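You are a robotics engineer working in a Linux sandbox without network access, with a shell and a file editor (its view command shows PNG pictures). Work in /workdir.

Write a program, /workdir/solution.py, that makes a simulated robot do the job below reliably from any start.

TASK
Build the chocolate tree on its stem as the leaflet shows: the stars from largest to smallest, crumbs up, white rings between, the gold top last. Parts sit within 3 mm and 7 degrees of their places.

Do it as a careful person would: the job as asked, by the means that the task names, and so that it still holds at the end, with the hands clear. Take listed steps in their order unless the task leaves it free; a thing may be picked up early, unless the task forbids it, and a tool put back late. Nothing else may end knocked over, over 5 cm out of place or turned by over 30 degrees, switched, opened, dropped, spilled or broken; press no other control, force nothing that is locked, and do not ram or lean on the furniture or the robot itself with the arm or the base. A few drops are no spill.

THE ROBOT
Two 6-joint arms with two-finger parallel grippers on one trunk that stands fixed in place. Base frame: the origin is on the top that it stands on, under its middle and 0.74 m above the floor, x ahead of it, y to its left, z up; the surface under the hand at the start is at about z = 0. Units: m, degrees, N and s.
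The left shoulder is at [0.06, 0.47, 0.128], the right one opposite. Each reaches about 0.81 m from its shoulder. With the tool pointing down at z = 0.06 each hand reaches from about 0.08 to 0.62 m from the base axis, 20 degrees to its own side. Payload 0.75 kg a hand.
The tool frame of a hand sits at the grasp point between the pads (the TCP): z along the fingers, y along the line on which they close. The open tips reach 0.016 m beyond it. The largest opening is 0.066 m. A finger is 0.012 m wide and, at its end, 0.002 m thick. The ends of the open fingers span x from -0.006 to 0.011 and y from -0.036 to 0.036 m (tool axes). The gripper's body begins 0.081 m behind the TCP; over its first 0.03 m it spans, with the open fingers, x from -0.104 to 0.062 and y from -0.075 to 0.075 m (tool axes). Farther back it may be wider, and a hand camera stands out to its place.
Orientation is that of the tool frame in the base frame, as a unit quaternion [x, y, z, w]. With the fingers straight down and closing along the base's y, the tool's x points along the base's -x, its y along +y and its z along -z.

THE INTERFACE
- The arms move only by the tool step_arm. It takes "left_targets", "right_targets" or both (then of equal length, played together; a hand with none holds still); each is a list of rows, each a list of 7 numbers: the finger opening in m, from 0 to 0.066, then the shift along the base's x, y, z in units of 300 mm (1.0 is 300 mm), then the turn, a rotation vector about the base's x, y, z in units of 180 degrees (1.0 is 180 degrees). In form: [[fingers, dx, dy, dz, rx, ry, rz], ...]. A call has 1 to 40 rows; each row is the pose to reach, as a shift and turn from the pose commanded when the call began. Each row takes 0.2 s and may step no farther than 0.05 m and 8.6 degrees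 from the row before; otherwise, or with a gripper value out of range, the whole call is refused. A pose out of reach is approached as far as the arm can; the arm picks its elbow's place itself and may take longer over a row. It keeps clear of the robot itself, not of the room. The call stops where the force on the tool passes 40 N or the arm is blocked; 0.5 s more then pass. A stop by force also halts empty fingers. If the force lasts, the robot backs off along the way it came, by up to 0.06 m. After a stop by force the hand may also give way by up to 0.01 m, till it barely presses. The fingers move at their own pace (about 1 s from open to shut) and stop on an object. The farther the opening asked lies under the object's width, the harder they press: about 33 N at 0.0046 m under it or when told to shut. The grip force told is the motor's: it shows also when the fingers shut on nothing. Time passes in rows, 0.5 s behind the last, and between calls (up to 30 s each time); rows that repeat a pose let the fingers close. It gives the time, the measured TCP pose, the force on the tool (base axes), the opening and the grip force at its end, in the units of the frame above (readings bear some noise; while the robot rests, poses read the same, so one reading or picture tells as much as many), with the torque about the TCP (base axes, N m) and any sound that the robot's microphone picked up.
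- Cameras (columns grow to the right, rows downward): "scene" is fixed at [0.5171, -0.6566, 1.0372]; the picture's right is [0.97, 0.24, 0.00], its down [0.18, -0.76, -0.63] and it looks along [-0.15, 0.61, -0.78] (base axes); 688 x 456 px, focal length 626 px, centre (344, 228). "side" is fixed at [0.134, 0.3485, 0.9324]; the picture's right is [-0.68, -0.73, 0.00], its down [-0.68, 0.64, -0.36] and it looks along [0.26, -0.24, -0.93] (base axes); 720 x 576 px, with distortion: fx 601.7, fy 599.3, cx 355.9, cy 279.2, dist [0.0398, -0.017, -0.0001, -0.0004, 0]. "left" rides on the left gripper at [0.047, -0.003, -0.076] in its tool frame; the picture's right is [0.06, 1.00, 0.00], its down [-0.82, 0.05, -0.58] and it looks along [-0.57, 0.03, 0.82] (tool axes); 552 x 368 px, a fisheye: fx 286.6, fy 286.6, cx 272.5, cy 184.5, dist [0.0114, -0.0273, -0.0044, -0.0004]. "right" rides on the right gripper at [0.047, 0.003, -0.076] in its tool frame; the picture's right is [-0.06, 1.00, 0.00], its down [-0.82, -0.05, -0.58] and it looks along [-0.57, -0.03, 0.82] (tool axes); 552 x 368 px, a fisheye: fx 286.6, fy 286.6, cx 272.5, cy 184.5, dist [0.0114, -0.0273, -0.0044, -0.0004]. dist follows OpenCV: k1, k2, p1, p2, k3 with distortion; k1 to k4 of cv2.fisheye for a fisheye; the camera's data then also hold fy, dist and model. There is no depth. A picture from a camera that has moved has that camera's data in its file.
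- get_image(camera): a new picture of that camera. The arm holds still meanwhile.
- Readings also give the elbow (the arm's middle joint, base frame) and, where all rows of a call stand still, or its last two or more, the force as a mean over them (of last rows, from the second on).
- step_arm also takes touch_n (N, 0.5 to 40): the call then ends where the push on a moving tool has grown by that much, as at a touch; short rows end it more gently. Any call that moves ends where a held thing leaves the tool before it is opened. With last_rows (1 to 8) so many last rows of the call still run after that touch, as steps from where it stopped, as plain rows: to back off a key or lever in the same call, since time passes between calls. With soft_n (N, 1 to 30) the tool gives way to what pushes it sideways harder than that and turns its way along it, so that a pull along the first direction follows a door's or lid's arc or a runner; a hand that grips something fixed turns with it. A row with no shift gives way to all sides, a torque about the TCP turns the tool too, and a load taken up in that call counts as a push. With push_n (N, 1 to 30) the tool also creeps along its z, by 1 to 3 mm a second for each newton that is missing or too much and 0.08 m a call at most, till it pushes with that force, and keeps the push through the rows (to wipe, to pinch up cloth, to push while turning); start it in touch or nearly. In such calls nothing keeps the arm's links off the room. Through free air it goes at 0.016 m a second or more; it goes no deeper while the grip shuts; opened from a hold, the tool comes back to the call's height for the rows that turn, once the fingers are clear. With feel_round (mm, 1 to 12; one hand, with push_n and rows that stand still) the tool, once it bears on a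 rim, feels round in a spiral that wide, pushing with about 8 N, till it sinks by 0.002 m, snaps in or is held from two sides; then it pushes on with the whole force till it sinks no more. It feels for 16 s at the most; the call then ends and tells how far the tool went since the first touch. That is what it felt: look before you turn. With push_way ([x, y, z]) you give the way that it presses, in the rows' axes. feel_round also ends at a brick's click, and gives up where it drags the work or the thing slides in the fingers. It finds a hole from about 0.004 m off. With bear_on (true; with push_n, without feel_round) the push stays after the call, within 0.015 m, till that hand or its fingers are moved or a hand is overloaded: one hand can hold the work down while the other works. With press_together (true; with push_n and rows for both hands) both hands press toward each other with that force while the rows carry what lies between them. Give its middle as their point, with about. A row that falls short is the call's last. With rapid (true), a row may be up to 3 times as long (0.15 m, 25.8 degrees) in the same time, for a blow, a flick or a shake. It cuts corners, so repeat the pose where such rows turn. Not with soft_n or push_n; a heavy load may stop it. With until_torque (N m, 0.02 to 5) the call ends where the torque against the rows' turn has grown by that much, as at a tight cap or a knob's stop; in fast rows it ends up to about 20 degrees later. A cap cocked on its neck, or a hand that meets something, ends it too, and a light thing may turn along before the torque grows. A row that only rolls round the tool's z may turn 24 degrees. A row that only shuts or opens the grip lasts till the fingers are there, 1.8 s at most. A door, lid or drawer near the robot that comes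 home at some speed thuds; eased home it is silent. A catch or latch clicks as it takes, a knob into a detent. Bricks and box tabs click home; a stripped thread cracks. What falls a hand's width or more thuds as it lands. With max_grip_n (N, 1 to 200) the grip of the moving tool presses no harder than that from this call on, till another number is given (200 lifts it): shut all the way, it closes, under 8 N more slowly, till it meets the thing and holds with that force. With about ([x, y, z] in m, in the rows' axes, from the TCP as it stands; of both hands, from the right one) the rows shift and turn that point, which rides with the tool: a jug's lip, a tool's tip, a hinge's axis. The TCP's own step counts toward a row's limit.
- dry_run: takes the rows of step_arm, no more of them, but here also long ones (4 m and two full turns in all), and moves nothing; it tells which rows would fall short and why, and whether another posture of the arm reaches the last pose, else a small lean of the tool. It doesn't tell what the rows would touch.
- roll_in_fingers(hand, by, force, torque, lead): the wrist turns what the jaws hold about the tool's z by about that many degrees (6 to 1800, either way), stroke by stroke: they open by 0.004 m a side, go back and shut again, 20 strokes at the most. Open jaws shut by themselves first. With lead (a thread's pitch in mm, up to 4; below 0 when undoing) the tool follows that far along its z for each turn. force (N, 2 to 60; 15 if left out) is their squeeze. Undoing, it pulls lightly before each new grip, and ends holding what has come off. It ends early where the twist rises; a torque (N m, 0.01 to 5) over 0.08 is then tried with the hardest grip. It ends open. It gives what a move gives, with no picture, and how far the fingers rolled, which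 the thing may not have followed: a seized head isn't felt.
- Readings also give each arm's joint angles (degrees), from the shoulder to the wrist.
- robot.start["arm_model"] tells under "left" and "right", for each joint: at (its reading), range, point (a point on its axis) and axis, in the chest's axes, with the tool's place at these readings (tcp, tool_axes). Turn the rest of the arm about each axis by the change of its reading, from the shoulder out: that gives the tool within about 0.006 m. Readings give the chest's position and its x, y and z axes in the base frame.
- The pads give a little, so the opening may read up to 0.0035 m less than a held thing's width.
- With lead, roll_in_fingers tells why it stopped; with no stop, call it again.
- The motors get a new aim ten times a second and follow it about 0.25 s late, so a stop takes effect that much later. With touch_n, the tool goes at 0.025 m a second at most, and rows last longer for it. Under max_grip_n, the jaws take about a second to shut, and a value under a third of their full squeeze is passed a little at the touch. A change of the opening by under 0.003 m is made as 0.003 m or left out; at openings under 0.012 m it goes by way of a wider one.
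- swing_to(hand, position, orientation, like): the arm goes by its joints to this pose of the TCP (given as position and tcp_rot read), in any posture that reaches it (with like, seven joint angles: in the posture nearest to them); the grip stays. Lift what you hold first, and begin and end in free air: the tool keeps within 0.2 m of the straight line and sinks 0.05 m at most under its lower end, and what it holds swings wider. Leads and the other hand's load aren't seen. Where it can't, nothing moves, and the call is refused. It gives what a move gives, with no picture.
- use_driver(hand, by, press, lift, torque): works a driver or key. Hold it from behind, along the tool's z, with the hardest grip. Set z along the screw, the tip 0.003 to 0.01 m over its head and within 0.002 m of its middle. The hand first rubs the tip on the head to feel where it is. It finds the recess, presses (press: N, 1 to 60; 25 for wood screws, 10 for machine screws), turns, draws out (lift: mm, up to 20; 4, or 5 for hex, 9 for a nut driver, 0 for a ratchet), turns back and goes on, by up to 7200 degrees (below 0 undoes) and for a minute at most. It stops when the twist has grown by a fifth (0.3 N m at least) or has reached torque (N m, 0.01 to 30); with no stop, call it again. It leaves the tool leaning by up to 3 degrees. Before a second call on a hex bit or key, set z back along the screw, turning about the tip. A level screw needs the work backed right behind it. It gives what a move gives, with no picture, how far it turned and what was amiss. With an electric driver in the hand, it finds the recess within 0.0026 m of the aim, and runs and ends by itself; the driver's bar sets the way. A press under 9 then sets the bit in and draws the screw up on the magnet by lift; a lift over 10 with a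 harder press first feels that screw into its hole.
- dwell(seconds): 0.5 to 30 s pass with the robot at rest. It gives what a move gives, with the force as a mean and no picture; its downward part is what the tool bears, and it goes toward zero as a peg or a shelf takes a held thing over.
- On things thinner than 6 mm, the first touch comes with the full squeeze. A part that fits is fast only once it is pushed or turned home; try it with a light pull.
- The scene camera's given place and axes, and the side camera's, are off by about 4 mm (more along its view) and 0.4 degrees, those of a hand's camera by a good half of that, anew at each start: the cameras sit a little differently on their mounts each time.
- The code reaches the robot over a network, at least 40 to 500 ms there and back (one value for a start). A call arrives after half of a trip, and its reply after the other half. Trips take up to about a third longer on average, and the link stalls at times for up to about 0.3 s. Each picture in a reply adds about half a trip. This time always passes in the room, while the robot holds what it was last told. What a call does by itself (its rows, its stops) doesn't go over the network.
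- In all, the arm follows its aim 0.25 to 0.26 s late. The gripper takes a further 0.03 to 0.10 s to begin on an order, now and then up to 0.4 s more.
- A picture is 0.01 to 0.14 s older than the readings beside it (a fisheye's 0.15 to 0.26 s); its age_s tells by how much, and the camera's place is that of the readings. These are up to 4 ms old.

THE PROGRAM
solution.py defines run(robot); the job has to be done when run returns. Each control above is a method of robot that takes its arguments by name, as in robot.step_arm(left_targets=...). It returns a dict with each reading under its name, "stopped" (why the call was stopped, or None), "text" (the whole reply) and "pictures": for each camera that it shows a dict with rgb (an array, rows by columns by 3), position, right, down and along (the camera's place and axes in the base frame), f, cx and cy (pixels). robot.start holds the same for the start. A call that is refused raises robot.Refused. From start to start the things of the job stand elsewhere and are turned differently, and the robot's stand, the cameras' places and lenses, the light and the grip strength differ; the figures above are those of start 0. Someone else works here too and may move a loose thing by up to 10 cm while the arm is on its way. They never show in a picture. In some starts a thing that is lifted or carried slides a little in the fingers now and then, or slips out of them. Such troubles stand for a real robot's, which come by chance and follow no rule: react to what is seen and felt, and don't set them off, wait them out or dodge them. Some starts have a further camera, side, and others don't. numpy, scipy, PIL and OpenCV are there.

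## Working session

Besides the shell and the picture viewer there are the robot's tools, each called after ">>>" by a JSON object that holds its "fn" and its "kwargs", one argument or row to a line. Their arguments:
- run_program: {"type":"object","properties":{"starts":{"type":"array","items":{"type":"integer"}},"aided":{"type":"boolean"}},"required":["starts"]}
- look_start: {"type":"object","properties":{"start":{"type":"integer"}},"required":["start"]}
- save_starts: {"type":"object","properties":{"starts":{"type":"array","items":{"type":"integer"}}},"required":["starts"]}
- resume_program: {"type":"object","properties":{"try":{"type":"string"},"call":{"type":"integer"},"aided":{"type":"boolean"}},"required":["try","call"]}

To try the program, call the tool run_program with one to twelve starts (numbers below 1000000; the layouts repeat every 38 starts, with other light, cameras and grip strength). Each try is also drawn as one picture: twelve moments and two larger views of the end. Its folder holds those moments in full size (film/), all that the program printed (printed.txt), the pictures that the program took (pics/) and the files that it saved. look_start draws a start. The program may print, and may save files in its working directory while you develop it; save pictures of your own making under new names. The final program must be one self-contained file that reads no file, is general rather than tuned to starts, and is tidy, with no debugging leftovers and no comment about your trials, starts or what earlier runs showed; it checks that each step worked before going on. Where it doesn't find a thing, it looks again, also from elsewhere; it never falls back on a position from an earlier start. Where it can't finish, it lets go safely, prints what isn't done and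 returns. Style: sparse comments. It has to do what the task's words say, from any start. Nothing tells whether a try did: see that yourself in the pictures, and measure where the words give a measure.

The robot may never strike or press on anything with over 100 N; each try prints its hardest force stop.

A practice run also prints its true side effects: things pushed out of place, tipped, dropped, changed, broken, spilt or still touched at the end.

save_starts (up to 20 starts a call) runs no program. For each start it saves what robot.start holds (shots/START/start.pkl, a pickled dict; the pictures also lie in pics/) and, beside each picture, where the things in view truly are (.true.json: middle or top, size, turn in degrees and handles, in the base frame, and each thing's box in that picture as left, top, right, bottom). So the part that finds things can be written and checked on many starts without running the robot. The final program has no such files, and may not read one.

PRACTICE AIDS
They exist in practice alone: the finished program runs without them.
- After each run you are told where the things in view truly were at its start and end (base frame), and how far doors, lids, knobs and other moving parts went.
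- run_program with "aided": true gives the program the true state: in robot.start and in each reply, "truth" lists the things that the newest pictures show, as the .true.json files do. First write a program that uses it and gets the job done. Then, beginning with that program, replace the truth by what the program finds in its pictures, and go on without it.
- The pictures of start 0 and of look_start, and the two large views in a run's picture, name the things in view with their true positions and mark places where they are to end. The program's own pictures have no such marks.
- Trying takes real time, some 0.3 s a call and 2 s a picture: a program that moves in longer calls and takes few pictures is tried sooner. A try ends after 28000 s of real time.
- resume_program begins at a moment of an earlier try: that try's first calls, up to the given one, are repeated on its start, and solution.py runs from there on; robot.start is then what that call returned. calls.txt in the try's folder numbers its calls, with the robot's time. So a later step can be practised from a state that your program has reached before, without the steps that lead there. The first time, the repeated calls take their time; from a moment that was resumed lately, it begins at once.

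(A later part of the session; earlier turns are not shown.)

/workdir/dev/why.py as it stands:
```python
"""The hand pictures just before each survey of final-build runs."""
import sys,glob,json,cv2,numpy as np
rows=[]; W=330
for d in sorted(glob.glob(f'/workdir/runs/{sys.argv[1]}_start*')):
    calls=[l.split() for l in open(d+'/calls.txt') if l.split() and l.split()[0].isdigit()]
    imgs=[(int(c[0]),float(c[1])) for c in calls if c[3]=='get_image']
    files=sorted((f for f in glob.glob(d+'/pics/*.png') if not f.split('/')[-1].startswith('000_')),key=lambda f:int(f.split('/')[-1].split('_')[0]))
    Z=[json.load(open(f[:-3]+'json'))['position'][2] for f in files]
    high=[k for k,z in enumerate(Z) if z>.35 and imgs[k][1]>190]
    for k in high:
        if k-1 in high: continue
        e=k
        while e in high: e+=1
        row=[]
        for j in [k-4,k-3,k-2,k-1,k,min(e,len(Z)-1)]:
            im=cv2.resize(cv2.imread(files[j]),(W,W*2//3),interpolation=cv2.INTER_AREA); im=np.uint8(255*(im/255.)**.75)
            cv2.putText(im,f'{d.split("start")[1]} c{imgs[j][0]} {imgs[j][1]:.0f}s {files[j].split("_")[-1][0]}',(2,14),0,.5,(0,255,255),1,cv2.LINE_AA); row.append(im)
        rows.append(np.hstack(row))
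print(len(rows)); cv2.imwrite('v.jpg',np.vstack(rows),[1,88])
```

View /workdir/dev/v.jpg

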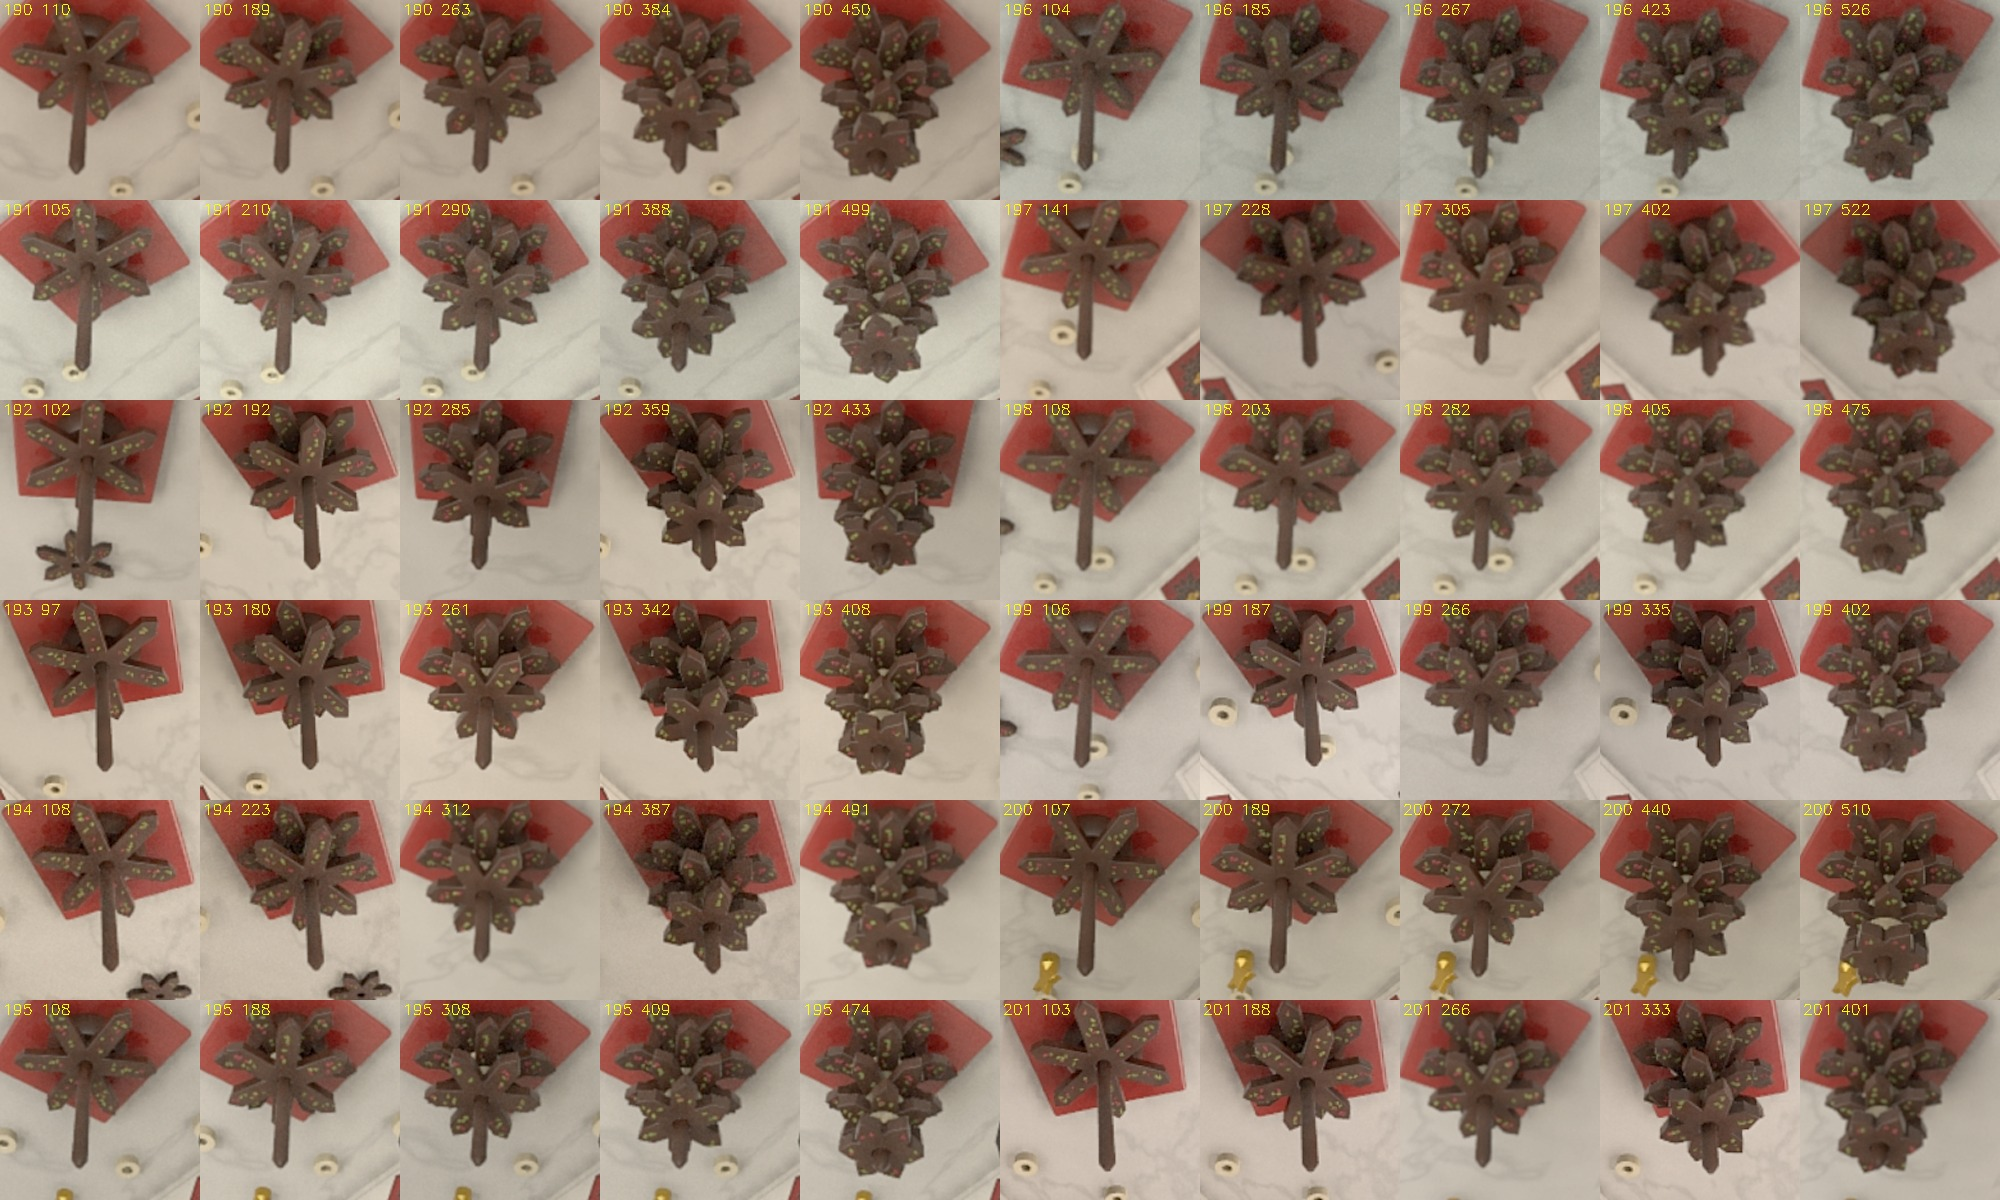

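```bash
cd /workdir/dev; python3 why.py 026
```

```text
5
```

View /workdir/dev/v.jpg

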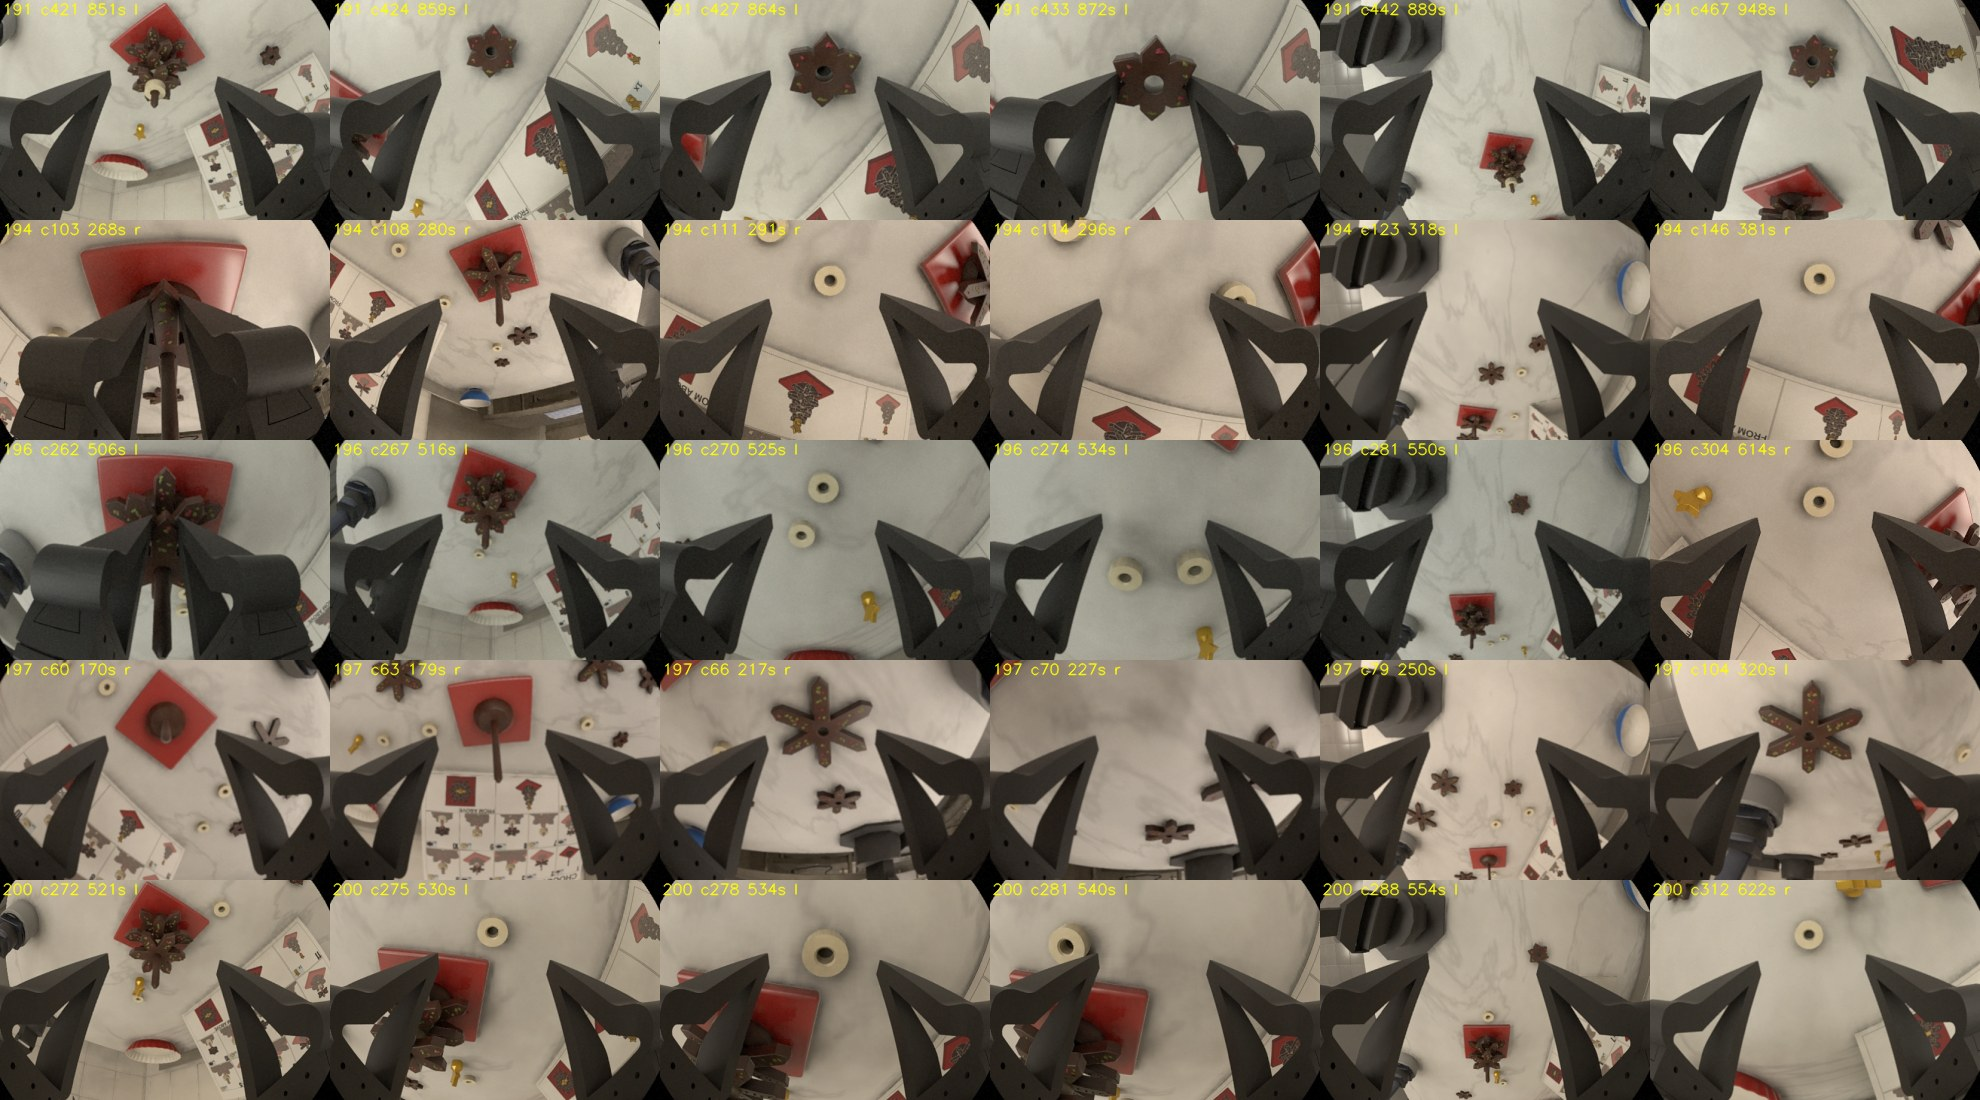

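```bash
cd /workdir/runs/026_start191; sed -n 428,445p calls.txt | cut -c1-220; ls; cd /workdir; md5sum solution.py dev/final_026.py; grep -n "open(\|import \|truth\|print(" solution.py
```

```text
428 865.3 s step_arm
429 867.0 s step_arm
430 868.2 s step_arm
431 869.7 s step_arm
432 871.5 s step_arm
433 871.6 s get_image
434 873.8 s step_arm
435 875.7 s step_arm
436 878.7 s step_arm
437 879.8 s step_arm
438 881.4 s step_arm
439 882.4 s step_arm
440 886.3 s step_arm
441 888.9 s step_arm
442 889.0 s get_image
443 891.8 s step_arm
444 894.4 s step_arm
445 894.6 s get_image
calls.txt
film
film.png
pics
printed.txt
solution.py
cdfd047cdd8fb903d30912e259c0f8c6  solution.py
cdfd047cdd8fb903d30912e259c0f8c6  dev/final_026.py
2:from dataclasses import dataclass, replace
3:from itertools import product
5:import cv2
6:import numpy as np
7:from scipy.ndimage import gaussian_filter1d
8:from scipy.optimize import least_squares
9:from scipy.spatial import ConvexHull
10:from scipy.spatial.transform import Rotation
1457:                print(f'While withdrawing, {trouble}.')
1466:        print('Not on the stem:', ', '.join(left) + (f' ({trouble}).' if trouble else '.'))
1468:        print(f'Not straight: the {part.kind.name} is turned by {error / DEG:.0f} degrees.')
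```

View /workdir/runs/026_start191/film.png

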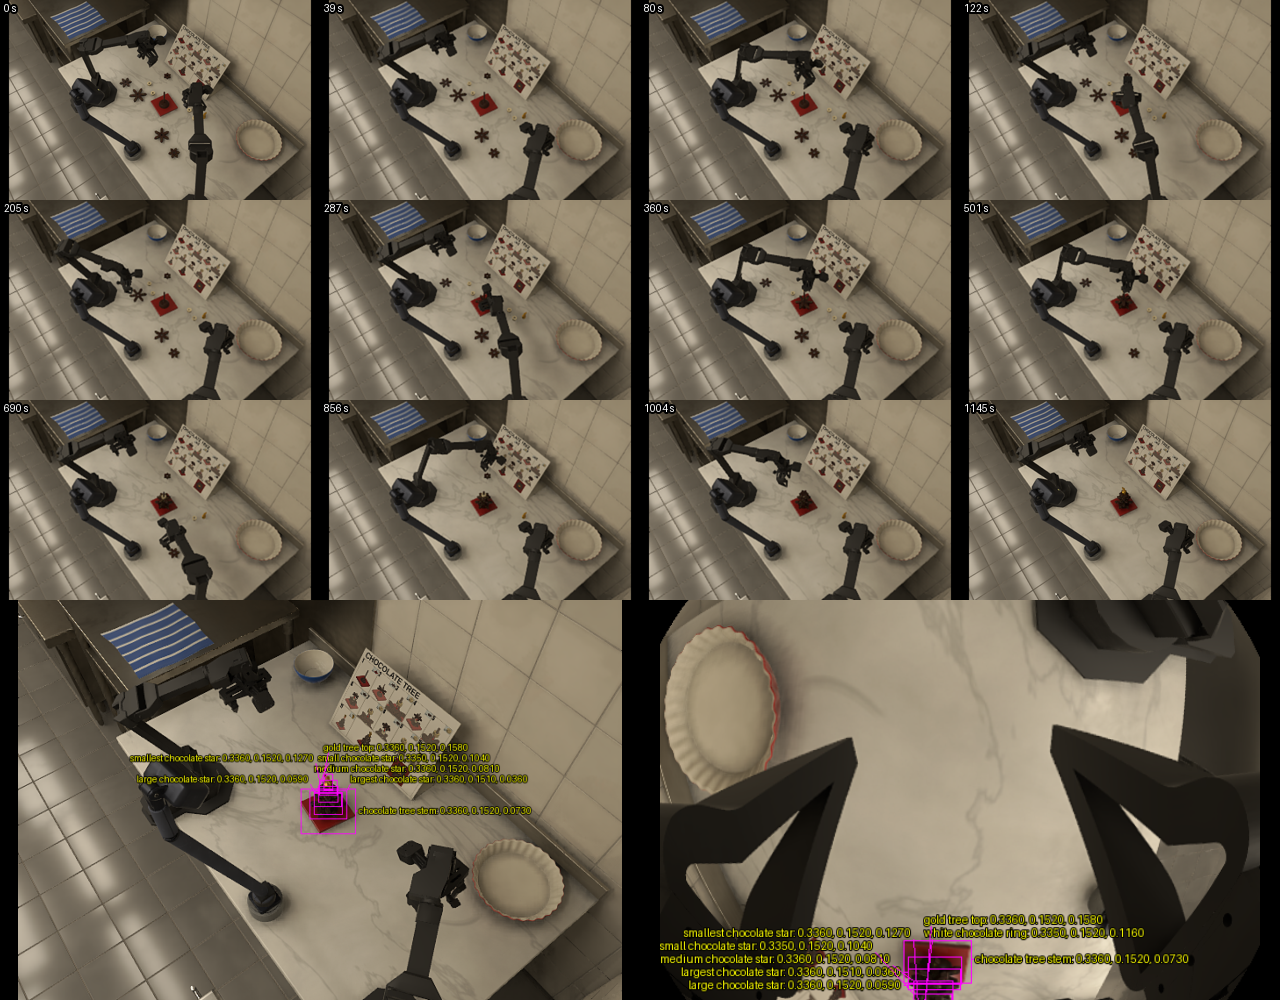

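>>> {"fn": "run_program", "kwargs": {
  "starts": [202,203,204,205,206,207,208,209,210,211,212,213],
  "aided": false
}}

```text
start 202: the program ran to its end; ended at 1050 s after 446 calls; force stops 0; side effects: none; picture: runs/027_start202/film.png
truly, at the start (base frame, m): chocolate tree stem middle [0.142, 0.005, 0.073], turned 96.0 degrees; largest chocolate star middle [0.073, 0.156, 0.006], turned -87.0 degrees; white chocolate ring middle [0.171, 0.116, 0.006], turned -91.0 degrees; large chocolate star middle [0.064, -0.165, 0.006], turned -70.0 degrees; white chocolate ring middle [0.216, -0.115, 0.006], turned 123.0 degrees; medium chocolate star middle [0.064, 0.31, 0.006], turned -127.0 degrees; white chocolate ring middle [0.25, 0.19, 0.006], turned -80.0 degrees; small chocolate star middle [0.076, -0.294, 0.006], turned -169.0 degrees; white chocolate ring middle [0.259, -0.224, 0.006], turned -89.0 degrees; smallest chocolate star middle [0.295, 0.344, 0.006], turned -154.0 degrees; gold tree top middle [0.224, -0.283, 0.026], turned -95.0 degrees; tree leaflet middle [0.399, 0.06, 0.133], turned -88.0 degrees; pie dish middle [0.46, -0.53, 0.023], turned -90.0 degrees
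truly, at the end (base frame, m): chocolate tree stem middle [0.141, 0.005, 0.073], turned 96.0 degrees; largest chocolate star middle [0.141, 0.005, 0.036], turned -80.0 degrees; white chocolate ring middle [0.141, 0.006, 0.116], turned -115.0 degrees; large chocolate star middle [0.141, 0.005, 0.059], turned -114.0 degrees; white chocolate ring middle [0.141, 0.005, 0.047], turned 140.0 degrees; medium chocolate star middle [0.142, 0.005, 0.081], turned 96.0 degrees; white chocolate ring middle [0.141, 0.005, 0.07], turned -10.0 degrees; small chocolate star middle [0.141, 0.005, 0.104], turned -113.0 degrees; white chocolate ring middle [0.141, 0.005, 0.093], turned -14.0 degrees; smallest chocolate star middle [0.141, 0.005, 0.127], turned -145.0 degrees; gold tree top middle [0.142, 0.006, 0.158], turned -83.0 degrees; cereal bowl middle [0.51, 0.51, 0.034], turned -90.0 degrees; pie dish middle [0.46, -0.53, 0.023], turned -90.0 degrees; tree leaflet middle [0.399, 0.06, 0.133], turned -88.0 degrees

start 203: the program ran to its end; ended at 872 s after 444 calls; force stops 0; side effects: none; picture: runs/027_start203/film.png
truly, at the start (base frame, m): chocolate tree stem middle [0.173, -0.004, 0.073], turned -89.0 degrees; largest chocolate star middle [0.158, 0.15, 0.006], turned -93.0 degrees; white chocolate ring middle [0.262, 0.114, 0.006], turned -69.0 degrees; large chocolate star middle [0.057, -0.143, 0.006], turned -79.0 degrees; white chocolate ring middle [0.264, -0.148, 0.006], turned -125.0 degrees; medium chocolate star middle [0.161, 0.288, 0.006], turned -31.0 degrees; white chocolate ring middle [0.254, 0.183, 0.006], turned -96.0 degrees; small chocolate star middle [0.05, -0.283, 0.006], turned -62.0 degrees; white chocolate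 ring middle [0.194, -0.147, 0.006], turned -82.0 degrees; smallest chocolate star middle [0.377, 0.34, 0.006], turned 114.0 degrees; gold tree top middle [0.279, -0.287, 0.026], turned -89.0 degrees; tree leaflet middle [0.475, -0.051, 0.133], turned -105.0 degrees; pie dish middle [0.51, -0.53, 0.023], turned -90.0 degrees
truly, at the end (base frame, m): chocolate tree stem middle [0.173, -0.004, 0.073], turned -89.0 degrees; largest chocolate star middle [0.173, -0.004, 0.036], turned -89.0 degrees; white chocolate ring middle [0.173, -0.004, 0.116], turned -17.0 degrees; large chocolate star middle [0.173, -0.004, 0.059], turned -119.0 degrees; white chocolate ring middle [0.173, -0.004, 0.047], turned -116.0 degrees; medium chocolate star middle [0.173, -0.003, 0.081], turned -29.0 degrees; white chocolate ring middle [0.173, -0.004, 0.093], turned -167.0 degrees; small chocolate star middle [0.173, -0.004, 0.104], turned -59.0 degrees; white chocolate ring middle [0.173, -0.004, 0.07], turned -69.0 degrees; smallest chocolate star middle [0.173, -0.004, 0.127], turned 31.0 degrees; gold tree top middle [0.173, -0.003, 0.158], turned -88.0 degrees; cereal bowl middle [0.56, 0.51, 0.034], turned -90.0 degrees; pie dish middle [0.51, -0.53, 0.023], turned -90.0 degrees; tree leaflet middle [0.475, -0.051, 0.133], turned -105.0 degrees

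start 204: the program ran to its end; ended at 851 s after 442 calls; force stops 0; side effects: none; picture: runs/027_start204/film.png
truly, at the start (base frame, m): chocolate tree stem middle [0.242, 0.007, 0.073], turned -85.0 degrees; largest chocolate star middle [0.23, 0.15, 0.006], turned -90.0 degrees; white chocolate ring middle [0.359, -0.006, 0.006], turned -108.0 degrees; large chocolate star middle [0.244, -0.123, 0.006], turned -178.0 degrees; white chocolate ring middle [0.33, -0.147, 0.006], turned 19.0 degrees; medium chocolate star middle [0.14, 0.29, 0.006], turned -25.0 degrees; white chocolate ring middle [0.332, 0.139, 0.006], turned -157.0 degrees; small chocolate star middle [0.245, -0.264, 0.006], turned -172.0 degrees; white chocolate ring middle [0.372, -0.225, 0.006], turned -65.0 degrees; smallest chocolate star middle [0.314, 0.309, 0.006], turned -20.0 degrees; gold tree top middle [0.324, -0.314, 0.026], turned -92.0 degrees; tree leaflet middle [0.55, 0.091, 0.133], turned -72.0 degrees; pie dish middle [0.56, -0.53, 0.023], turned -90.0 degrees
truly, at the end (base frame, m): chocolate tree stem middle [0.241, 0.007, 0.073], turned -85.0 degrees; largest chocolate star middle [0.241, 0.007, 0.036], turned -85.0 degrees; white chocolate ring middle [0.241, 0.007, 0.116], turned -135.0 degrees; large chocolate star middle [0.241, 0.007, 0.059], turned -176.0 degrees; white chocolate ring middle [0.241, 0.007, 0.093], turned 12.0 degrees; medium chocolate star middle [0.241, 0.007, 0.081], turned 34.0 degrees; white chocolate ring middle [0.241, 0.007, 0.047], turned -166.0 degrees; small chocolate star middle [0.241, 0.007, 0.104], turned -175.0 degrees; white chocolate ring middle [0.241, 0.007, 0.07], turned -31.0 degrees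; smallest chocolate star middle [0.241, 0.007, 0.127], turned -26.0 degrees; gold tree top middle [0.241, 0.007, 0.158], turned -85.0 degrees

start 205: the program ran to its end; ended at 1092 s after 517 calls; force stops 0; side effects: none; picture: runs/027_start205/film.png
truly, at the start (base frame, m): chocolate tree stem middle [0.286, 0.054, 0.073], turned 86.0 degrees; largest chocolate star middle [0.113, 0.189, 0.006], turned -63.0 degrees; white chocolate ring middle [0.246, 0.161, 0.006], turned -100.0 degrees; large chocolate star middle [0.235, -0.121, 0.006], turned -19.0 degrees; white chocolate ring middle [0.343, -0.081, 0.006], turned -93.0 degrees; medium chocolate star middle [0.251, 0.269, 0.006], turned -67.0 degrees; white chocolate ring middle [0.351, 0.186, 0.006], turned -80.0 degrees; small chocolate star middle [0.238, -0.277, 0.006], turned -16.0 degrees; white chocolate ring middle [0.326, -0.144, 0.006], turned -86.0 degrees; smallest chocolate star middle [0.234, 0.425, 0.006], turned -101.0 degrees; gold tree top middle [0.382, -0.169, 0.026], turned -97.0 degrees; tree leaflet middle [0.549, 0.132, 0.133], turned -106.0 degrees
truly, at the end (base frame, m): chocolate tree stem middle [0.286, 0.054, 0.073], turned 86.0 degrees; largest chocolate star middle [0.286, 0.054, 0.036], turned -33.0 degrees; white chocolate ring middle [0.286, 0.055, 0.07], turned -53.0 degrees; large chocolate star middle [0.286, 0.055, 0.059], turned -4.0 degrees; white chocolate ring middle [0.286, 0.055, 0.093], turned -105.0 degrees; medium chocolate star middle [0.286, 0.055, 0.081], turned -34.0 degrees; white chocolate ring middle [0.286, 0.054, 0.047], turned -97.0 degrees; small chocolate star middle [0.286, 0.054, 0.104], turned -64.0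 degrees; white chocolate ring middle [0.286, 0.054, 0.116], turned -38.0 degrees; smallest chocolate star middle [0.286, 0.054, 0.127], turned -94.0 degrees; gold tree top middle [0.286, 0.054, 0.158], turned -94.0 degrees; pie dish middle [0.56, -0.48, 0.023], turned -90.0 degrees

start 206: the program ran to its end; ended at 1108 s after 562 calls; force stops 1, the hardest at 46 N; side effects: none; picture: runs/027_start206/film.png
truly, at the start (base frame, m): chocolate tree stem middle [0.285, 0.04, 0.073], turned -92.0 degrees; largest chocolate star middle [0.222, 0.188, 0.006], turned -86.0 degrees; white chocolate ring middle [0.42, 0.075, 0.006], turned -119.0 degrees; large chocolate star middle [0.204, -0.118, 0.006], turned -100.0 degrees; white chocolate ring middle [0.316, -0.082, 0.006], turned 122.0 degrees; medium chocolate star middle [0.202, 0.322, 0.006], turned -32.0 degrees; white chocolate ring middle [0.377, 0.2, 0.006], turned 100.0 degrees; small chocolate star middle [0.177, -0.281, 0.006], turned -68.0 degrees; white chocolate ring middle [0.319, -0.196, 0.006], turned -121.0 degrees; smallest chocolate star middle [0.349, 0.311, 0.006], turned 130.0 degrees; gold tree top middle [0.277, -0.253, 0.026], turned 111.0 degrees; tree leaflet middle [0.581, 0.003, 0.133], turned -96.0 degrees
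truly, at the end (base frame, m): chocolate tree stem middle [0.285, 0.039, 0.073], turned -92.0 degrees; largest chocolate star middle [0.285, 0.039, 0.036], turned -92.0 degrees; white chocolate ring middle [0.284, 0.04, 0.07], turned -130.0 degrees; large chocolate star middle [0.285, 0.039, 0.059], turned -122.0 degrees; white chocolate ring middle [0.285, 0.039, 0.093], turned 131.0 degrees; medium chocolate star middle [0.285, 0.039, 0.081], turned -152.0 degrees; white chocolate ring middle [0.285, 0.04, 0.047], turned 123.0 degrees; small chocolate star middle [0.285, 0.039, 0.104], turned -122.0 degrees; white chocolate ring middle [0.285, 0.04, 0.116], turned -153.0 degrees; smallest chocolate star middle [0.285, 0.04, 0.127], turned 88.0 degrees; gold tree top middle [0.285, 0.039, 0.158], turned 88.0 degrees; pie dish middle [0.56, -0.48, 0.023], turned -90.0 degrees

start 207: the program ran to its end; ended at 1031 s after 490 calls; force stops 0; side effects: none; picture: runs/027_start207/film.png
truly, at the start (base frame, m): chocolate tree stem middle [0.324, -0.008, 0.073], turned -93.0 degrees; largest chocolate star middle [0.153, 0.138, 0.006], turned -126.0 degrees; white chocolate ring middle [0.374, 0.117, 0.006], turned -117.0 degrees; large chocolate star middle [0.197, -0.163, 0.006], turned -70.0 degrees; white chocolate ring middle [0.337, -0.175, 0.006], turned -77.0 degrees; medium chocolate star middle [0.288, 0.2, 0.006], turned -76.0 degrees; white chocolate ring middle [0.373, 0.174, 0.006], turned -104.0 degrees; small chocolate star middle [0.235, -0.342, 0.006], turned 84.0 degrees; white chocolate ring middle [0.409, -0.249, 0.006], turned -78.0 degrees; smallest chocolate star middle [0.306, 0.305, 0.006], turned -65.0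 degrees; gold tree top middle [0.31, -0.313, 0.026], turned -62.0 degrees; tree leaflet middle [0.589, -0.071, 0.133], turned -101.0 degrees; pie dish middle [0.61, -0.53, 0.023], turned -90.0 degrees
truly, at the end (base frame, m): chocolate tree stem middle [0.324, -0.008, 0.073], turned -93.0 degrees; largest chocolate star middle [0.324, -0.008, 0.036], turned -93.0 degrees; white chocolate ring middle [0.324, -0.008, 0.07], turned -92.0 degrees; large chocolate star middle [0.324, -0.008, 0.059], turned -62.0 degrees; white chocolate ring middle [0.324, -0.008, 0.047], turned -48.0 degrees; medium chocolate star middle [0.324, -0.009, 0.081], turned -32.0 degrees; white chocolate ring middle [0.324, -0.008, 0.093], turned -118.0 degrees; small chocolate star middle [0.324, -0.009, 0.104], turned 117.0 degrees; white chocolate ring middle [0.324, -0.008, 0.116], turned -10.0 degrees; smallest chocolate star middle [0.323, -0.008, 0.127], turned -92.0 degrees; gold tree top middle [0.324, -0.008, 0.158], turned -93.0 degrees

start 208: the program ran to its end; ended at 1127 s after 526 calls; force stops 0; side effects: none; picture: runs/027_start208/film.png
truly, at the start (base frame, m): chocolate tree stem middle [0.32, 0.099, 0.073], turned -87.0 degrees; largest chocolate star middle [0.16, 0.181, 0.006], turned -77.0 degrees; white chocolate ring middle [0.324, 0.23, 0.006], turned 140.0 degrees; large chocolate star middle [0.164, -0.008, 0.006], turned -126.0 degrees; white chocolate ring middle [0.424, 0.013, 0.006], turned -116.0 degrees; medium chocolate star middle [0.197, 0.323, 0.006], turned 69.0 degrees; white chocolate ring middle [0.477, 0.194, 0.006], turned -79.0 degrees; small chocolate star middle [0.234, -0.139, 0.006], turned -45.0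 degrees; white chocolate ring middle [0.336, -0.1, 0.006], turned -93.0 degrees; smallest chocolate star middle [0.466, 0.335, 0.006], turned -87.0 degrees; gold tree top middle [0.301, -0.234, 0.026], turned -106.0 degrees; tree leaflet middle [0.631, 0.083, 0.133], turned -87.0 degrees
truly, at the end (base frame, m): chocolate tree stem middle [0.318, 0.102, 0.073], turned -87.0 degrees; largest chocolate star middle [0.317, 0.102, 0.036], turned -27.0 degrees; white chocolate ring middle [0.318, 0.102, 0.047], turned 148.0 degrees; large chocolate star middle [0.318, 0.102, 0.059], turned -57.0 degrees; white chocolate ring middle [0.318, 0.102, 0.116], turned -96.0 degrees; medium chocolate star middle [0.318, 0.102, 0.081], turned 93.0 degrees; small chocolate star middle [0.318, 0.102, 0.104], turned -56.0 degrees; white chocolate ring middle [0.318, 0.102, 0.093], turned -62.0 degrees; smallest chocolate star middle [0.317, 0.102, 0.127], turned -147.0 degrees; gold tree top middle [0.317, 0.102, 0.158], turned -87.0 degrees

start 209: the program ran to its end; ended at 953 s after 489 calls; force stops 0; side effects: none; picture: runs/027_start209/film.png
truly, at the start (base frame, m): chocolate tree stem middle [0.209, 0.0, 0.073], turned -84.0 degrees; largest chocolate star middle [0.259, 0.154, 0.006], turned -87.0 degrees; white chocolate ring middle [0.355, 0.064, 0.006], turned -77.0 degrees; large chocolate star middle [0.234, -0.184, 0.006], turned 150.0 degrees; white chocolate ring middle [0.419, -0.055, 0.006], turned -77.0 degrees; medium chocolate star middle [0.091, 0.247, 0.006], turned -88.0 degrees; white chocolate ring middle [0.397, 0.166, 0.006], turned -80.0 degrees; small chocolate star middle [0.247, -0.343, 0.006], turned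 171.0 degrees; white chocolate ring middle [0.406, -0.146, 0.006], turned -100.0 degrees; smallest chocolate star middle [0.291, 0.312, 0.006], turned -27.0 degrees; gold tree top middle [0.337, -0.281, 0.026], turned -79.0 degrees; tree leaflet middle [0.583, -0.123, 0.133], turned -81.0 degrees
truly, at the end (base frame, m): chocolate tree stem middle [0.209, -0.001, 0.073], turned -84.0 degrees; largest chocolate star middle [0.209, -0.001, 0.036], turned -145.0 degrees; white chocolate ring middle [0.209, 0.0, 0.116], turned 98.0 degrees; large chocolate star middle [0.209, -0.001, 0.059], turned -174.0 degrees; white chocolate ring middle [0.209, -0.001, 0.093], turned -79.0 degrees; medium chocolate star middle [0.209, 0.0, 0.081], turned -85.0 degrees; white chocolate ring middle [0.209, -0.001, 0.07], turned -107.0 degrees; small chocolate star middle [0.209, -0.001, 0.104], turned -174.0 degrees; white chocolate ring middle [0.209, -0.001, 0.047], turned -59.0 degrees; smallest chocolate star middle [0.209, -0.001, 0.127], turned -85.0 degrees; gold tree top middle [0.209, 0.0, 0.158], turned -84.0 degrees

start 210: the program ran to its end; ended at 1119 s after 488 calls; force stops 0; side effects: none; picture: runs/027_start210/film.png
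truly, at the start (base frame, m): chocolate tree stem middle [0.273, 0.132, 0.073], turned -94.0 degrees; largest chocolate star middle [0.28, 0.293, 0.006], turned -109.0 degrees; white chocolate ring middle [0.38, 0.187, 0.006], turned -58.0 degrees; large chocolate star middle [0.168, -0.025, 0.006], turned -109.0 degrees; white chocolate ring middle [0.421, 0.013, 0.006], turned -92.0 degrees; medium chocolate star middle [0.215, 0.456, 0.006], turned -67.0 degrees; white chocolate ring middle [0.437, 0.314, 0.006], turned -63.0 degrees; small chocolate star middle [0.303, -0.054, 0.006], turned -51.0 degrees; white chocolate ring middle [0.418, -0.052, 0.006], turned -73.0 degrees; smallest chocolate star middle [0.351, 0.441, 0.006], turned -23.0 degrees; gold tree top middle [0.266, -0.16, 0.026], turned 47.0 degrees; tree leaflet middle [0.603, 0.19, 0.133], turned -86.0 degrees; pie dish middle [0.61, -0.38, 0.023], turned -90.0 degrees
truly, at the end (base frame, m): chocolate tree stem middle [0.273, 0.132, 0.073], turned -94.0 degrees; largest chocolate star middle [0.273, 0.132, 0.036], turned -93.0 degrees; white chocolate ring middle [0.273, 0.132, 0.047], turned -96.0 degrees; large chocolate star middle [0.273, 0.132, 0.059], turned -64.0 degrees; white chocolate ring middle [0.273, 0.132, 0.093], turned -86.0 degrees; medium chocolate star middle [0.273, 0.132, 0.081], turned 146.0 degrees; white chocolate ring middle [0.273, 0.132, 0.07], turned -17.0 degrees; small chocolate star middle [0.273, 0.132, 0.104], turned -64.0 degrees; white chocolate ring middle [0.273, 0.132, 0.116], turned -28.0 degrees; smallest chocolate star middle [0.273, 0.132, 0.127], turned -34.0 degrees; gold tree top middle [0.273, 0.132, 0.158], turned 86.0 degrees

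start 211: the program ran to its end; ended at 1227 s after 548 calls; force stops 0; side effects: none; picture: runs/027_start211/film.png
truly, at the start (base frame, m): chocolate tree stem middle [0.33, 0.09, 0.073], turned -88.0 degrees; largest chocolate star middle [0.267, 0.259, 0.006], turned -88.0 degrees; white chocolate ring middle [0.381, 0.211, 0.006], turned -171.0 degrees; large chocolate star middle [0.195, -0.058, 0.006], turned -75.0 degrees; white chocolate ring middle [0.3, -0.141, 0.006], turned 166.0 degrees; medium chocolate star middle [0.214, 0.425, 0.006], turned -66.0 degrees; white chocolate ring middle [0.448, 0.29, 0.006], turned -72.0 degrees; small chocolate star middle [0.31, -0.216, 0.006], turned -83.0 degrees; white chocolate ring middle [0.366, -0.102, 0.006], turned -110.0 degrees; smallest chocolate star middle [0.418, 0.398, 0.006], turned -66.0 degrees; gold tree top middle [0.491, -0.205, 0.026], turned -17.0 degrees; tree leaflet middle [0.607, 0.087, 0.133], turned -82.0 degrees
truly, at the end (base frame, m): chocolate tree stem middle [0.329, 0.091, 0.073], turned -88.0 degrees; largest chocolate star middle [0.329, 0.091, 0.036], turned -88.0 degrees; white chocolate ring middle [0.329, 0.091, 0.047], turned -154.0 degrees; large chocolate star middle [0.329, 0.091, 0.059], turned -58.0 degrees; white chocolate ring middle [0.329, 0.091, 0.07], turned -162.0 degrees; medium chocolate star middle [0.329, 0.091, 0.081], turned 32.0 degrees; white chocolate ring middle [0.329, 0.091, 0.116], turned 39.0 degrees; small chocolate star middle [0.329, 0.091, 0.104], turned -58.0 degrees; white chocolate ring middle [0.329, 0.091, 0.093], turned -76.0 degrees; smallest chocolate star middle [0.329, 0.091, 0.127], turned -88.0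 degrees; gold tree top middle [0.329, 0.091, 0.158], turned 92.0 degrees

start 212: the program ran to its end; ended at 982 s after 500 calls; force stops 0; side effects: none; picture: runs/027_start212/film.png
truly, at the start (base frame, m): chocolate tree stem middle [0.225, 0.035, 0.073], turned -90.0 degrees; largest chocolate star middle [0.143, 0.186, 0.006], turned -80.0 degrees; white chocolate ring middle [0.277, 0.183, 0.006], turned -90.0 degrees; large chocolate star middle [0.174, -0.118, 0.006], turned -60.0 degrees; white chocolate ring middle [0.292, -0.066, 0.006], turned 154.0 degrees; medium chocolate star middle [0.156, 0.331, 0.006], turned -78.0 degrees; white chocolate ring middle [0.308, 0.254, 0.006], turned -86.0 degrees; small chocolate star middle [0.194, -0.279, 0.006], turned -71.0 degrees; white chocolate ring middle [0.303, -0.13, 0.006], turned -89.0 degrees; smallest chocolate star middle [0.368, 0.319, 0.006], turned 114.0 degrees; gold tree top middle [0.305, -0.245, 0.026], turned -86.0 degrees; tree leaflet middle [0.527, -0.036, 0.133], turned -99.0 degrees; pie dish middle [0.51, -0.48, 0.023], turned -90.0 degrees
truly, at the end (base frame, m): chocolate tree stem middle [0.224, 0.035, 0.073], turned -90.0 degrees; largest chocolate star middle [0.224, 0.036, 0.036], turned -90.0 degrees; white chocolate ring middle [0.224, 0.036, 0.047], turned -99.0 degrees; large chocolate star middle [0.224, 0.035, 0.059], turned -61.0 degrees; white chocolate ring middle [0.224, 0.036, 0.116], turned 145.0 degrees; medium chocolate star middle [0.224, 0.036, 0.081], turned 150.0 degrees; white chocolate ring middle [0.224, 0.036, 0.07], turned -115.0 degrees; small chocolate star middle [0.224, 0.035, 0.104], turned -60.0 degrees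; white chocolate ring middle [0.224, 0.035, 0.093], turned -79.0 degrees; smallest chocolate star middle [0.224, 0.036, 0.127], turned 31.0 degrees; gold tree top middle [0.224, 0.036, 0.158], turned -91.0 degrees; pie dish middle [0.51, -0.48, 0.023], turned -90.0 degrees; cereal bowl middle [0.56, 0.56, 0.034], turned -90.0 degrees

start 213: the program ran to its end; ended at 1004 s after 518 calls; force stops 0; side effects: none; picture: runs/027_start213/film.png
truly, at the start (base frame, m): chocolate tree stem middle [0.275, 0.045, 0.073], turned -95.0 degrees; largest chocolate star middle [0.214, 0.198, 0.006], turned -88.0 degrees; white chocolate ring middle [0.307, 0.173, 0.006], turned -84.0 degrees; large chocolate star middle [0.12, -0.001, 0.006], turned -108.0 degrees; white chocolate ring middle [0.343, -0.067, 0.006], turned -54.0 degrees; medium chocolate star middle [0.2, 0.345, 0.006], turned -67.0 degrees; white chocolate ring middle [0.351, 0.283, 0.006], turned -75.0 degrees; small chocolate star middle [0.116, -0.139, 0.006], turned -15.0 degrees; white chocolate ring middle [0.201, -0.182, 0.006], turned -61.0 degrees; smallest chocolate star middle [0.457, 0.308, 0.006], turned 77.0 degrees; gold tree top middle [0.273, -0.24, 0.026], turned 127.0 degrees; tree leaflet middle [0.52, -0.041, 0.133], turned -87.0 degrees
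truly, at the end (base frame, m): chocolate tree stem middle [0.274, 0.045, 0.073], turned -95.0 degrees; largest chocolate star middle [0.274, 0.045, 0.036], turned -36.0 degrees; white chocolate ring middle [0.274, 0.046, 0.07], turned -100.0 degrees; large chocolate star middle [0.274, 0.045, 0.059], turned -66.0 degrees; white chocolate ring middle [0.274, 0.046, 0.116], turned -48.0 degrees; medium chocolate star middle [0.274, 0.046, 0.081], turned -35.0 degrees; white chocolate ring middle [0.274, 0.045, 0.047], turned -96.0 degrees; small chocolate star middle [0.274, 0.045, 0.104], turned -65.0 degrees; white chocolate ring middle [0.274, 0.045, 0.093], turned -78.0 degrees; smallest chocolate star middle [0.274, 0.046, 0.127], turned 25.0 degrees; gold tree top middle [0.274, 0.045, 0.158], turned 84.0 degrees; pie dish middle [0.56, -0.48, 0.023], turned -90.0 degrees
```

```bash
cd /workdir/dev; python3 fin.py 027; cp v.jpg v0.jpg; python3 why.py 027; cat ../runs/027_start*/printed.txt; grep -v "step_arm$\|get_image$" ../runs/027_start206/calls.txt | head
```

```text
027_start202 pics 116 116 stack views 11 surveys at []
027_start203 pics 118 118 stack views 11 surveys at []
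027_start204 pics 117 117 stack views 11 surveys at []
027_start205 pics 132 132 stack views 11 surveys at []
027_start206 pics 144 144 stack views 11 surveys at [(344, 685.9)]
027_start207 pics 131 131 stack views 11 surveys at [(395, 839.2)]
027_start208 pics 133 133 stack views 11 surveys at []
027_start209 pics 130 130 stack views 11 surveys at [(281, 551.6)]
027_start210 pics 124 124 stack views 11 surveys at []
027_start211 pics 137 137 stack views 10 surveys at []
027_start212 pics 132 132 stack views 11 surveys at [(80, 222.0)]
027_start213 pics 133 133 stack views 11 surveys at [(236, 464.7)]
5
```

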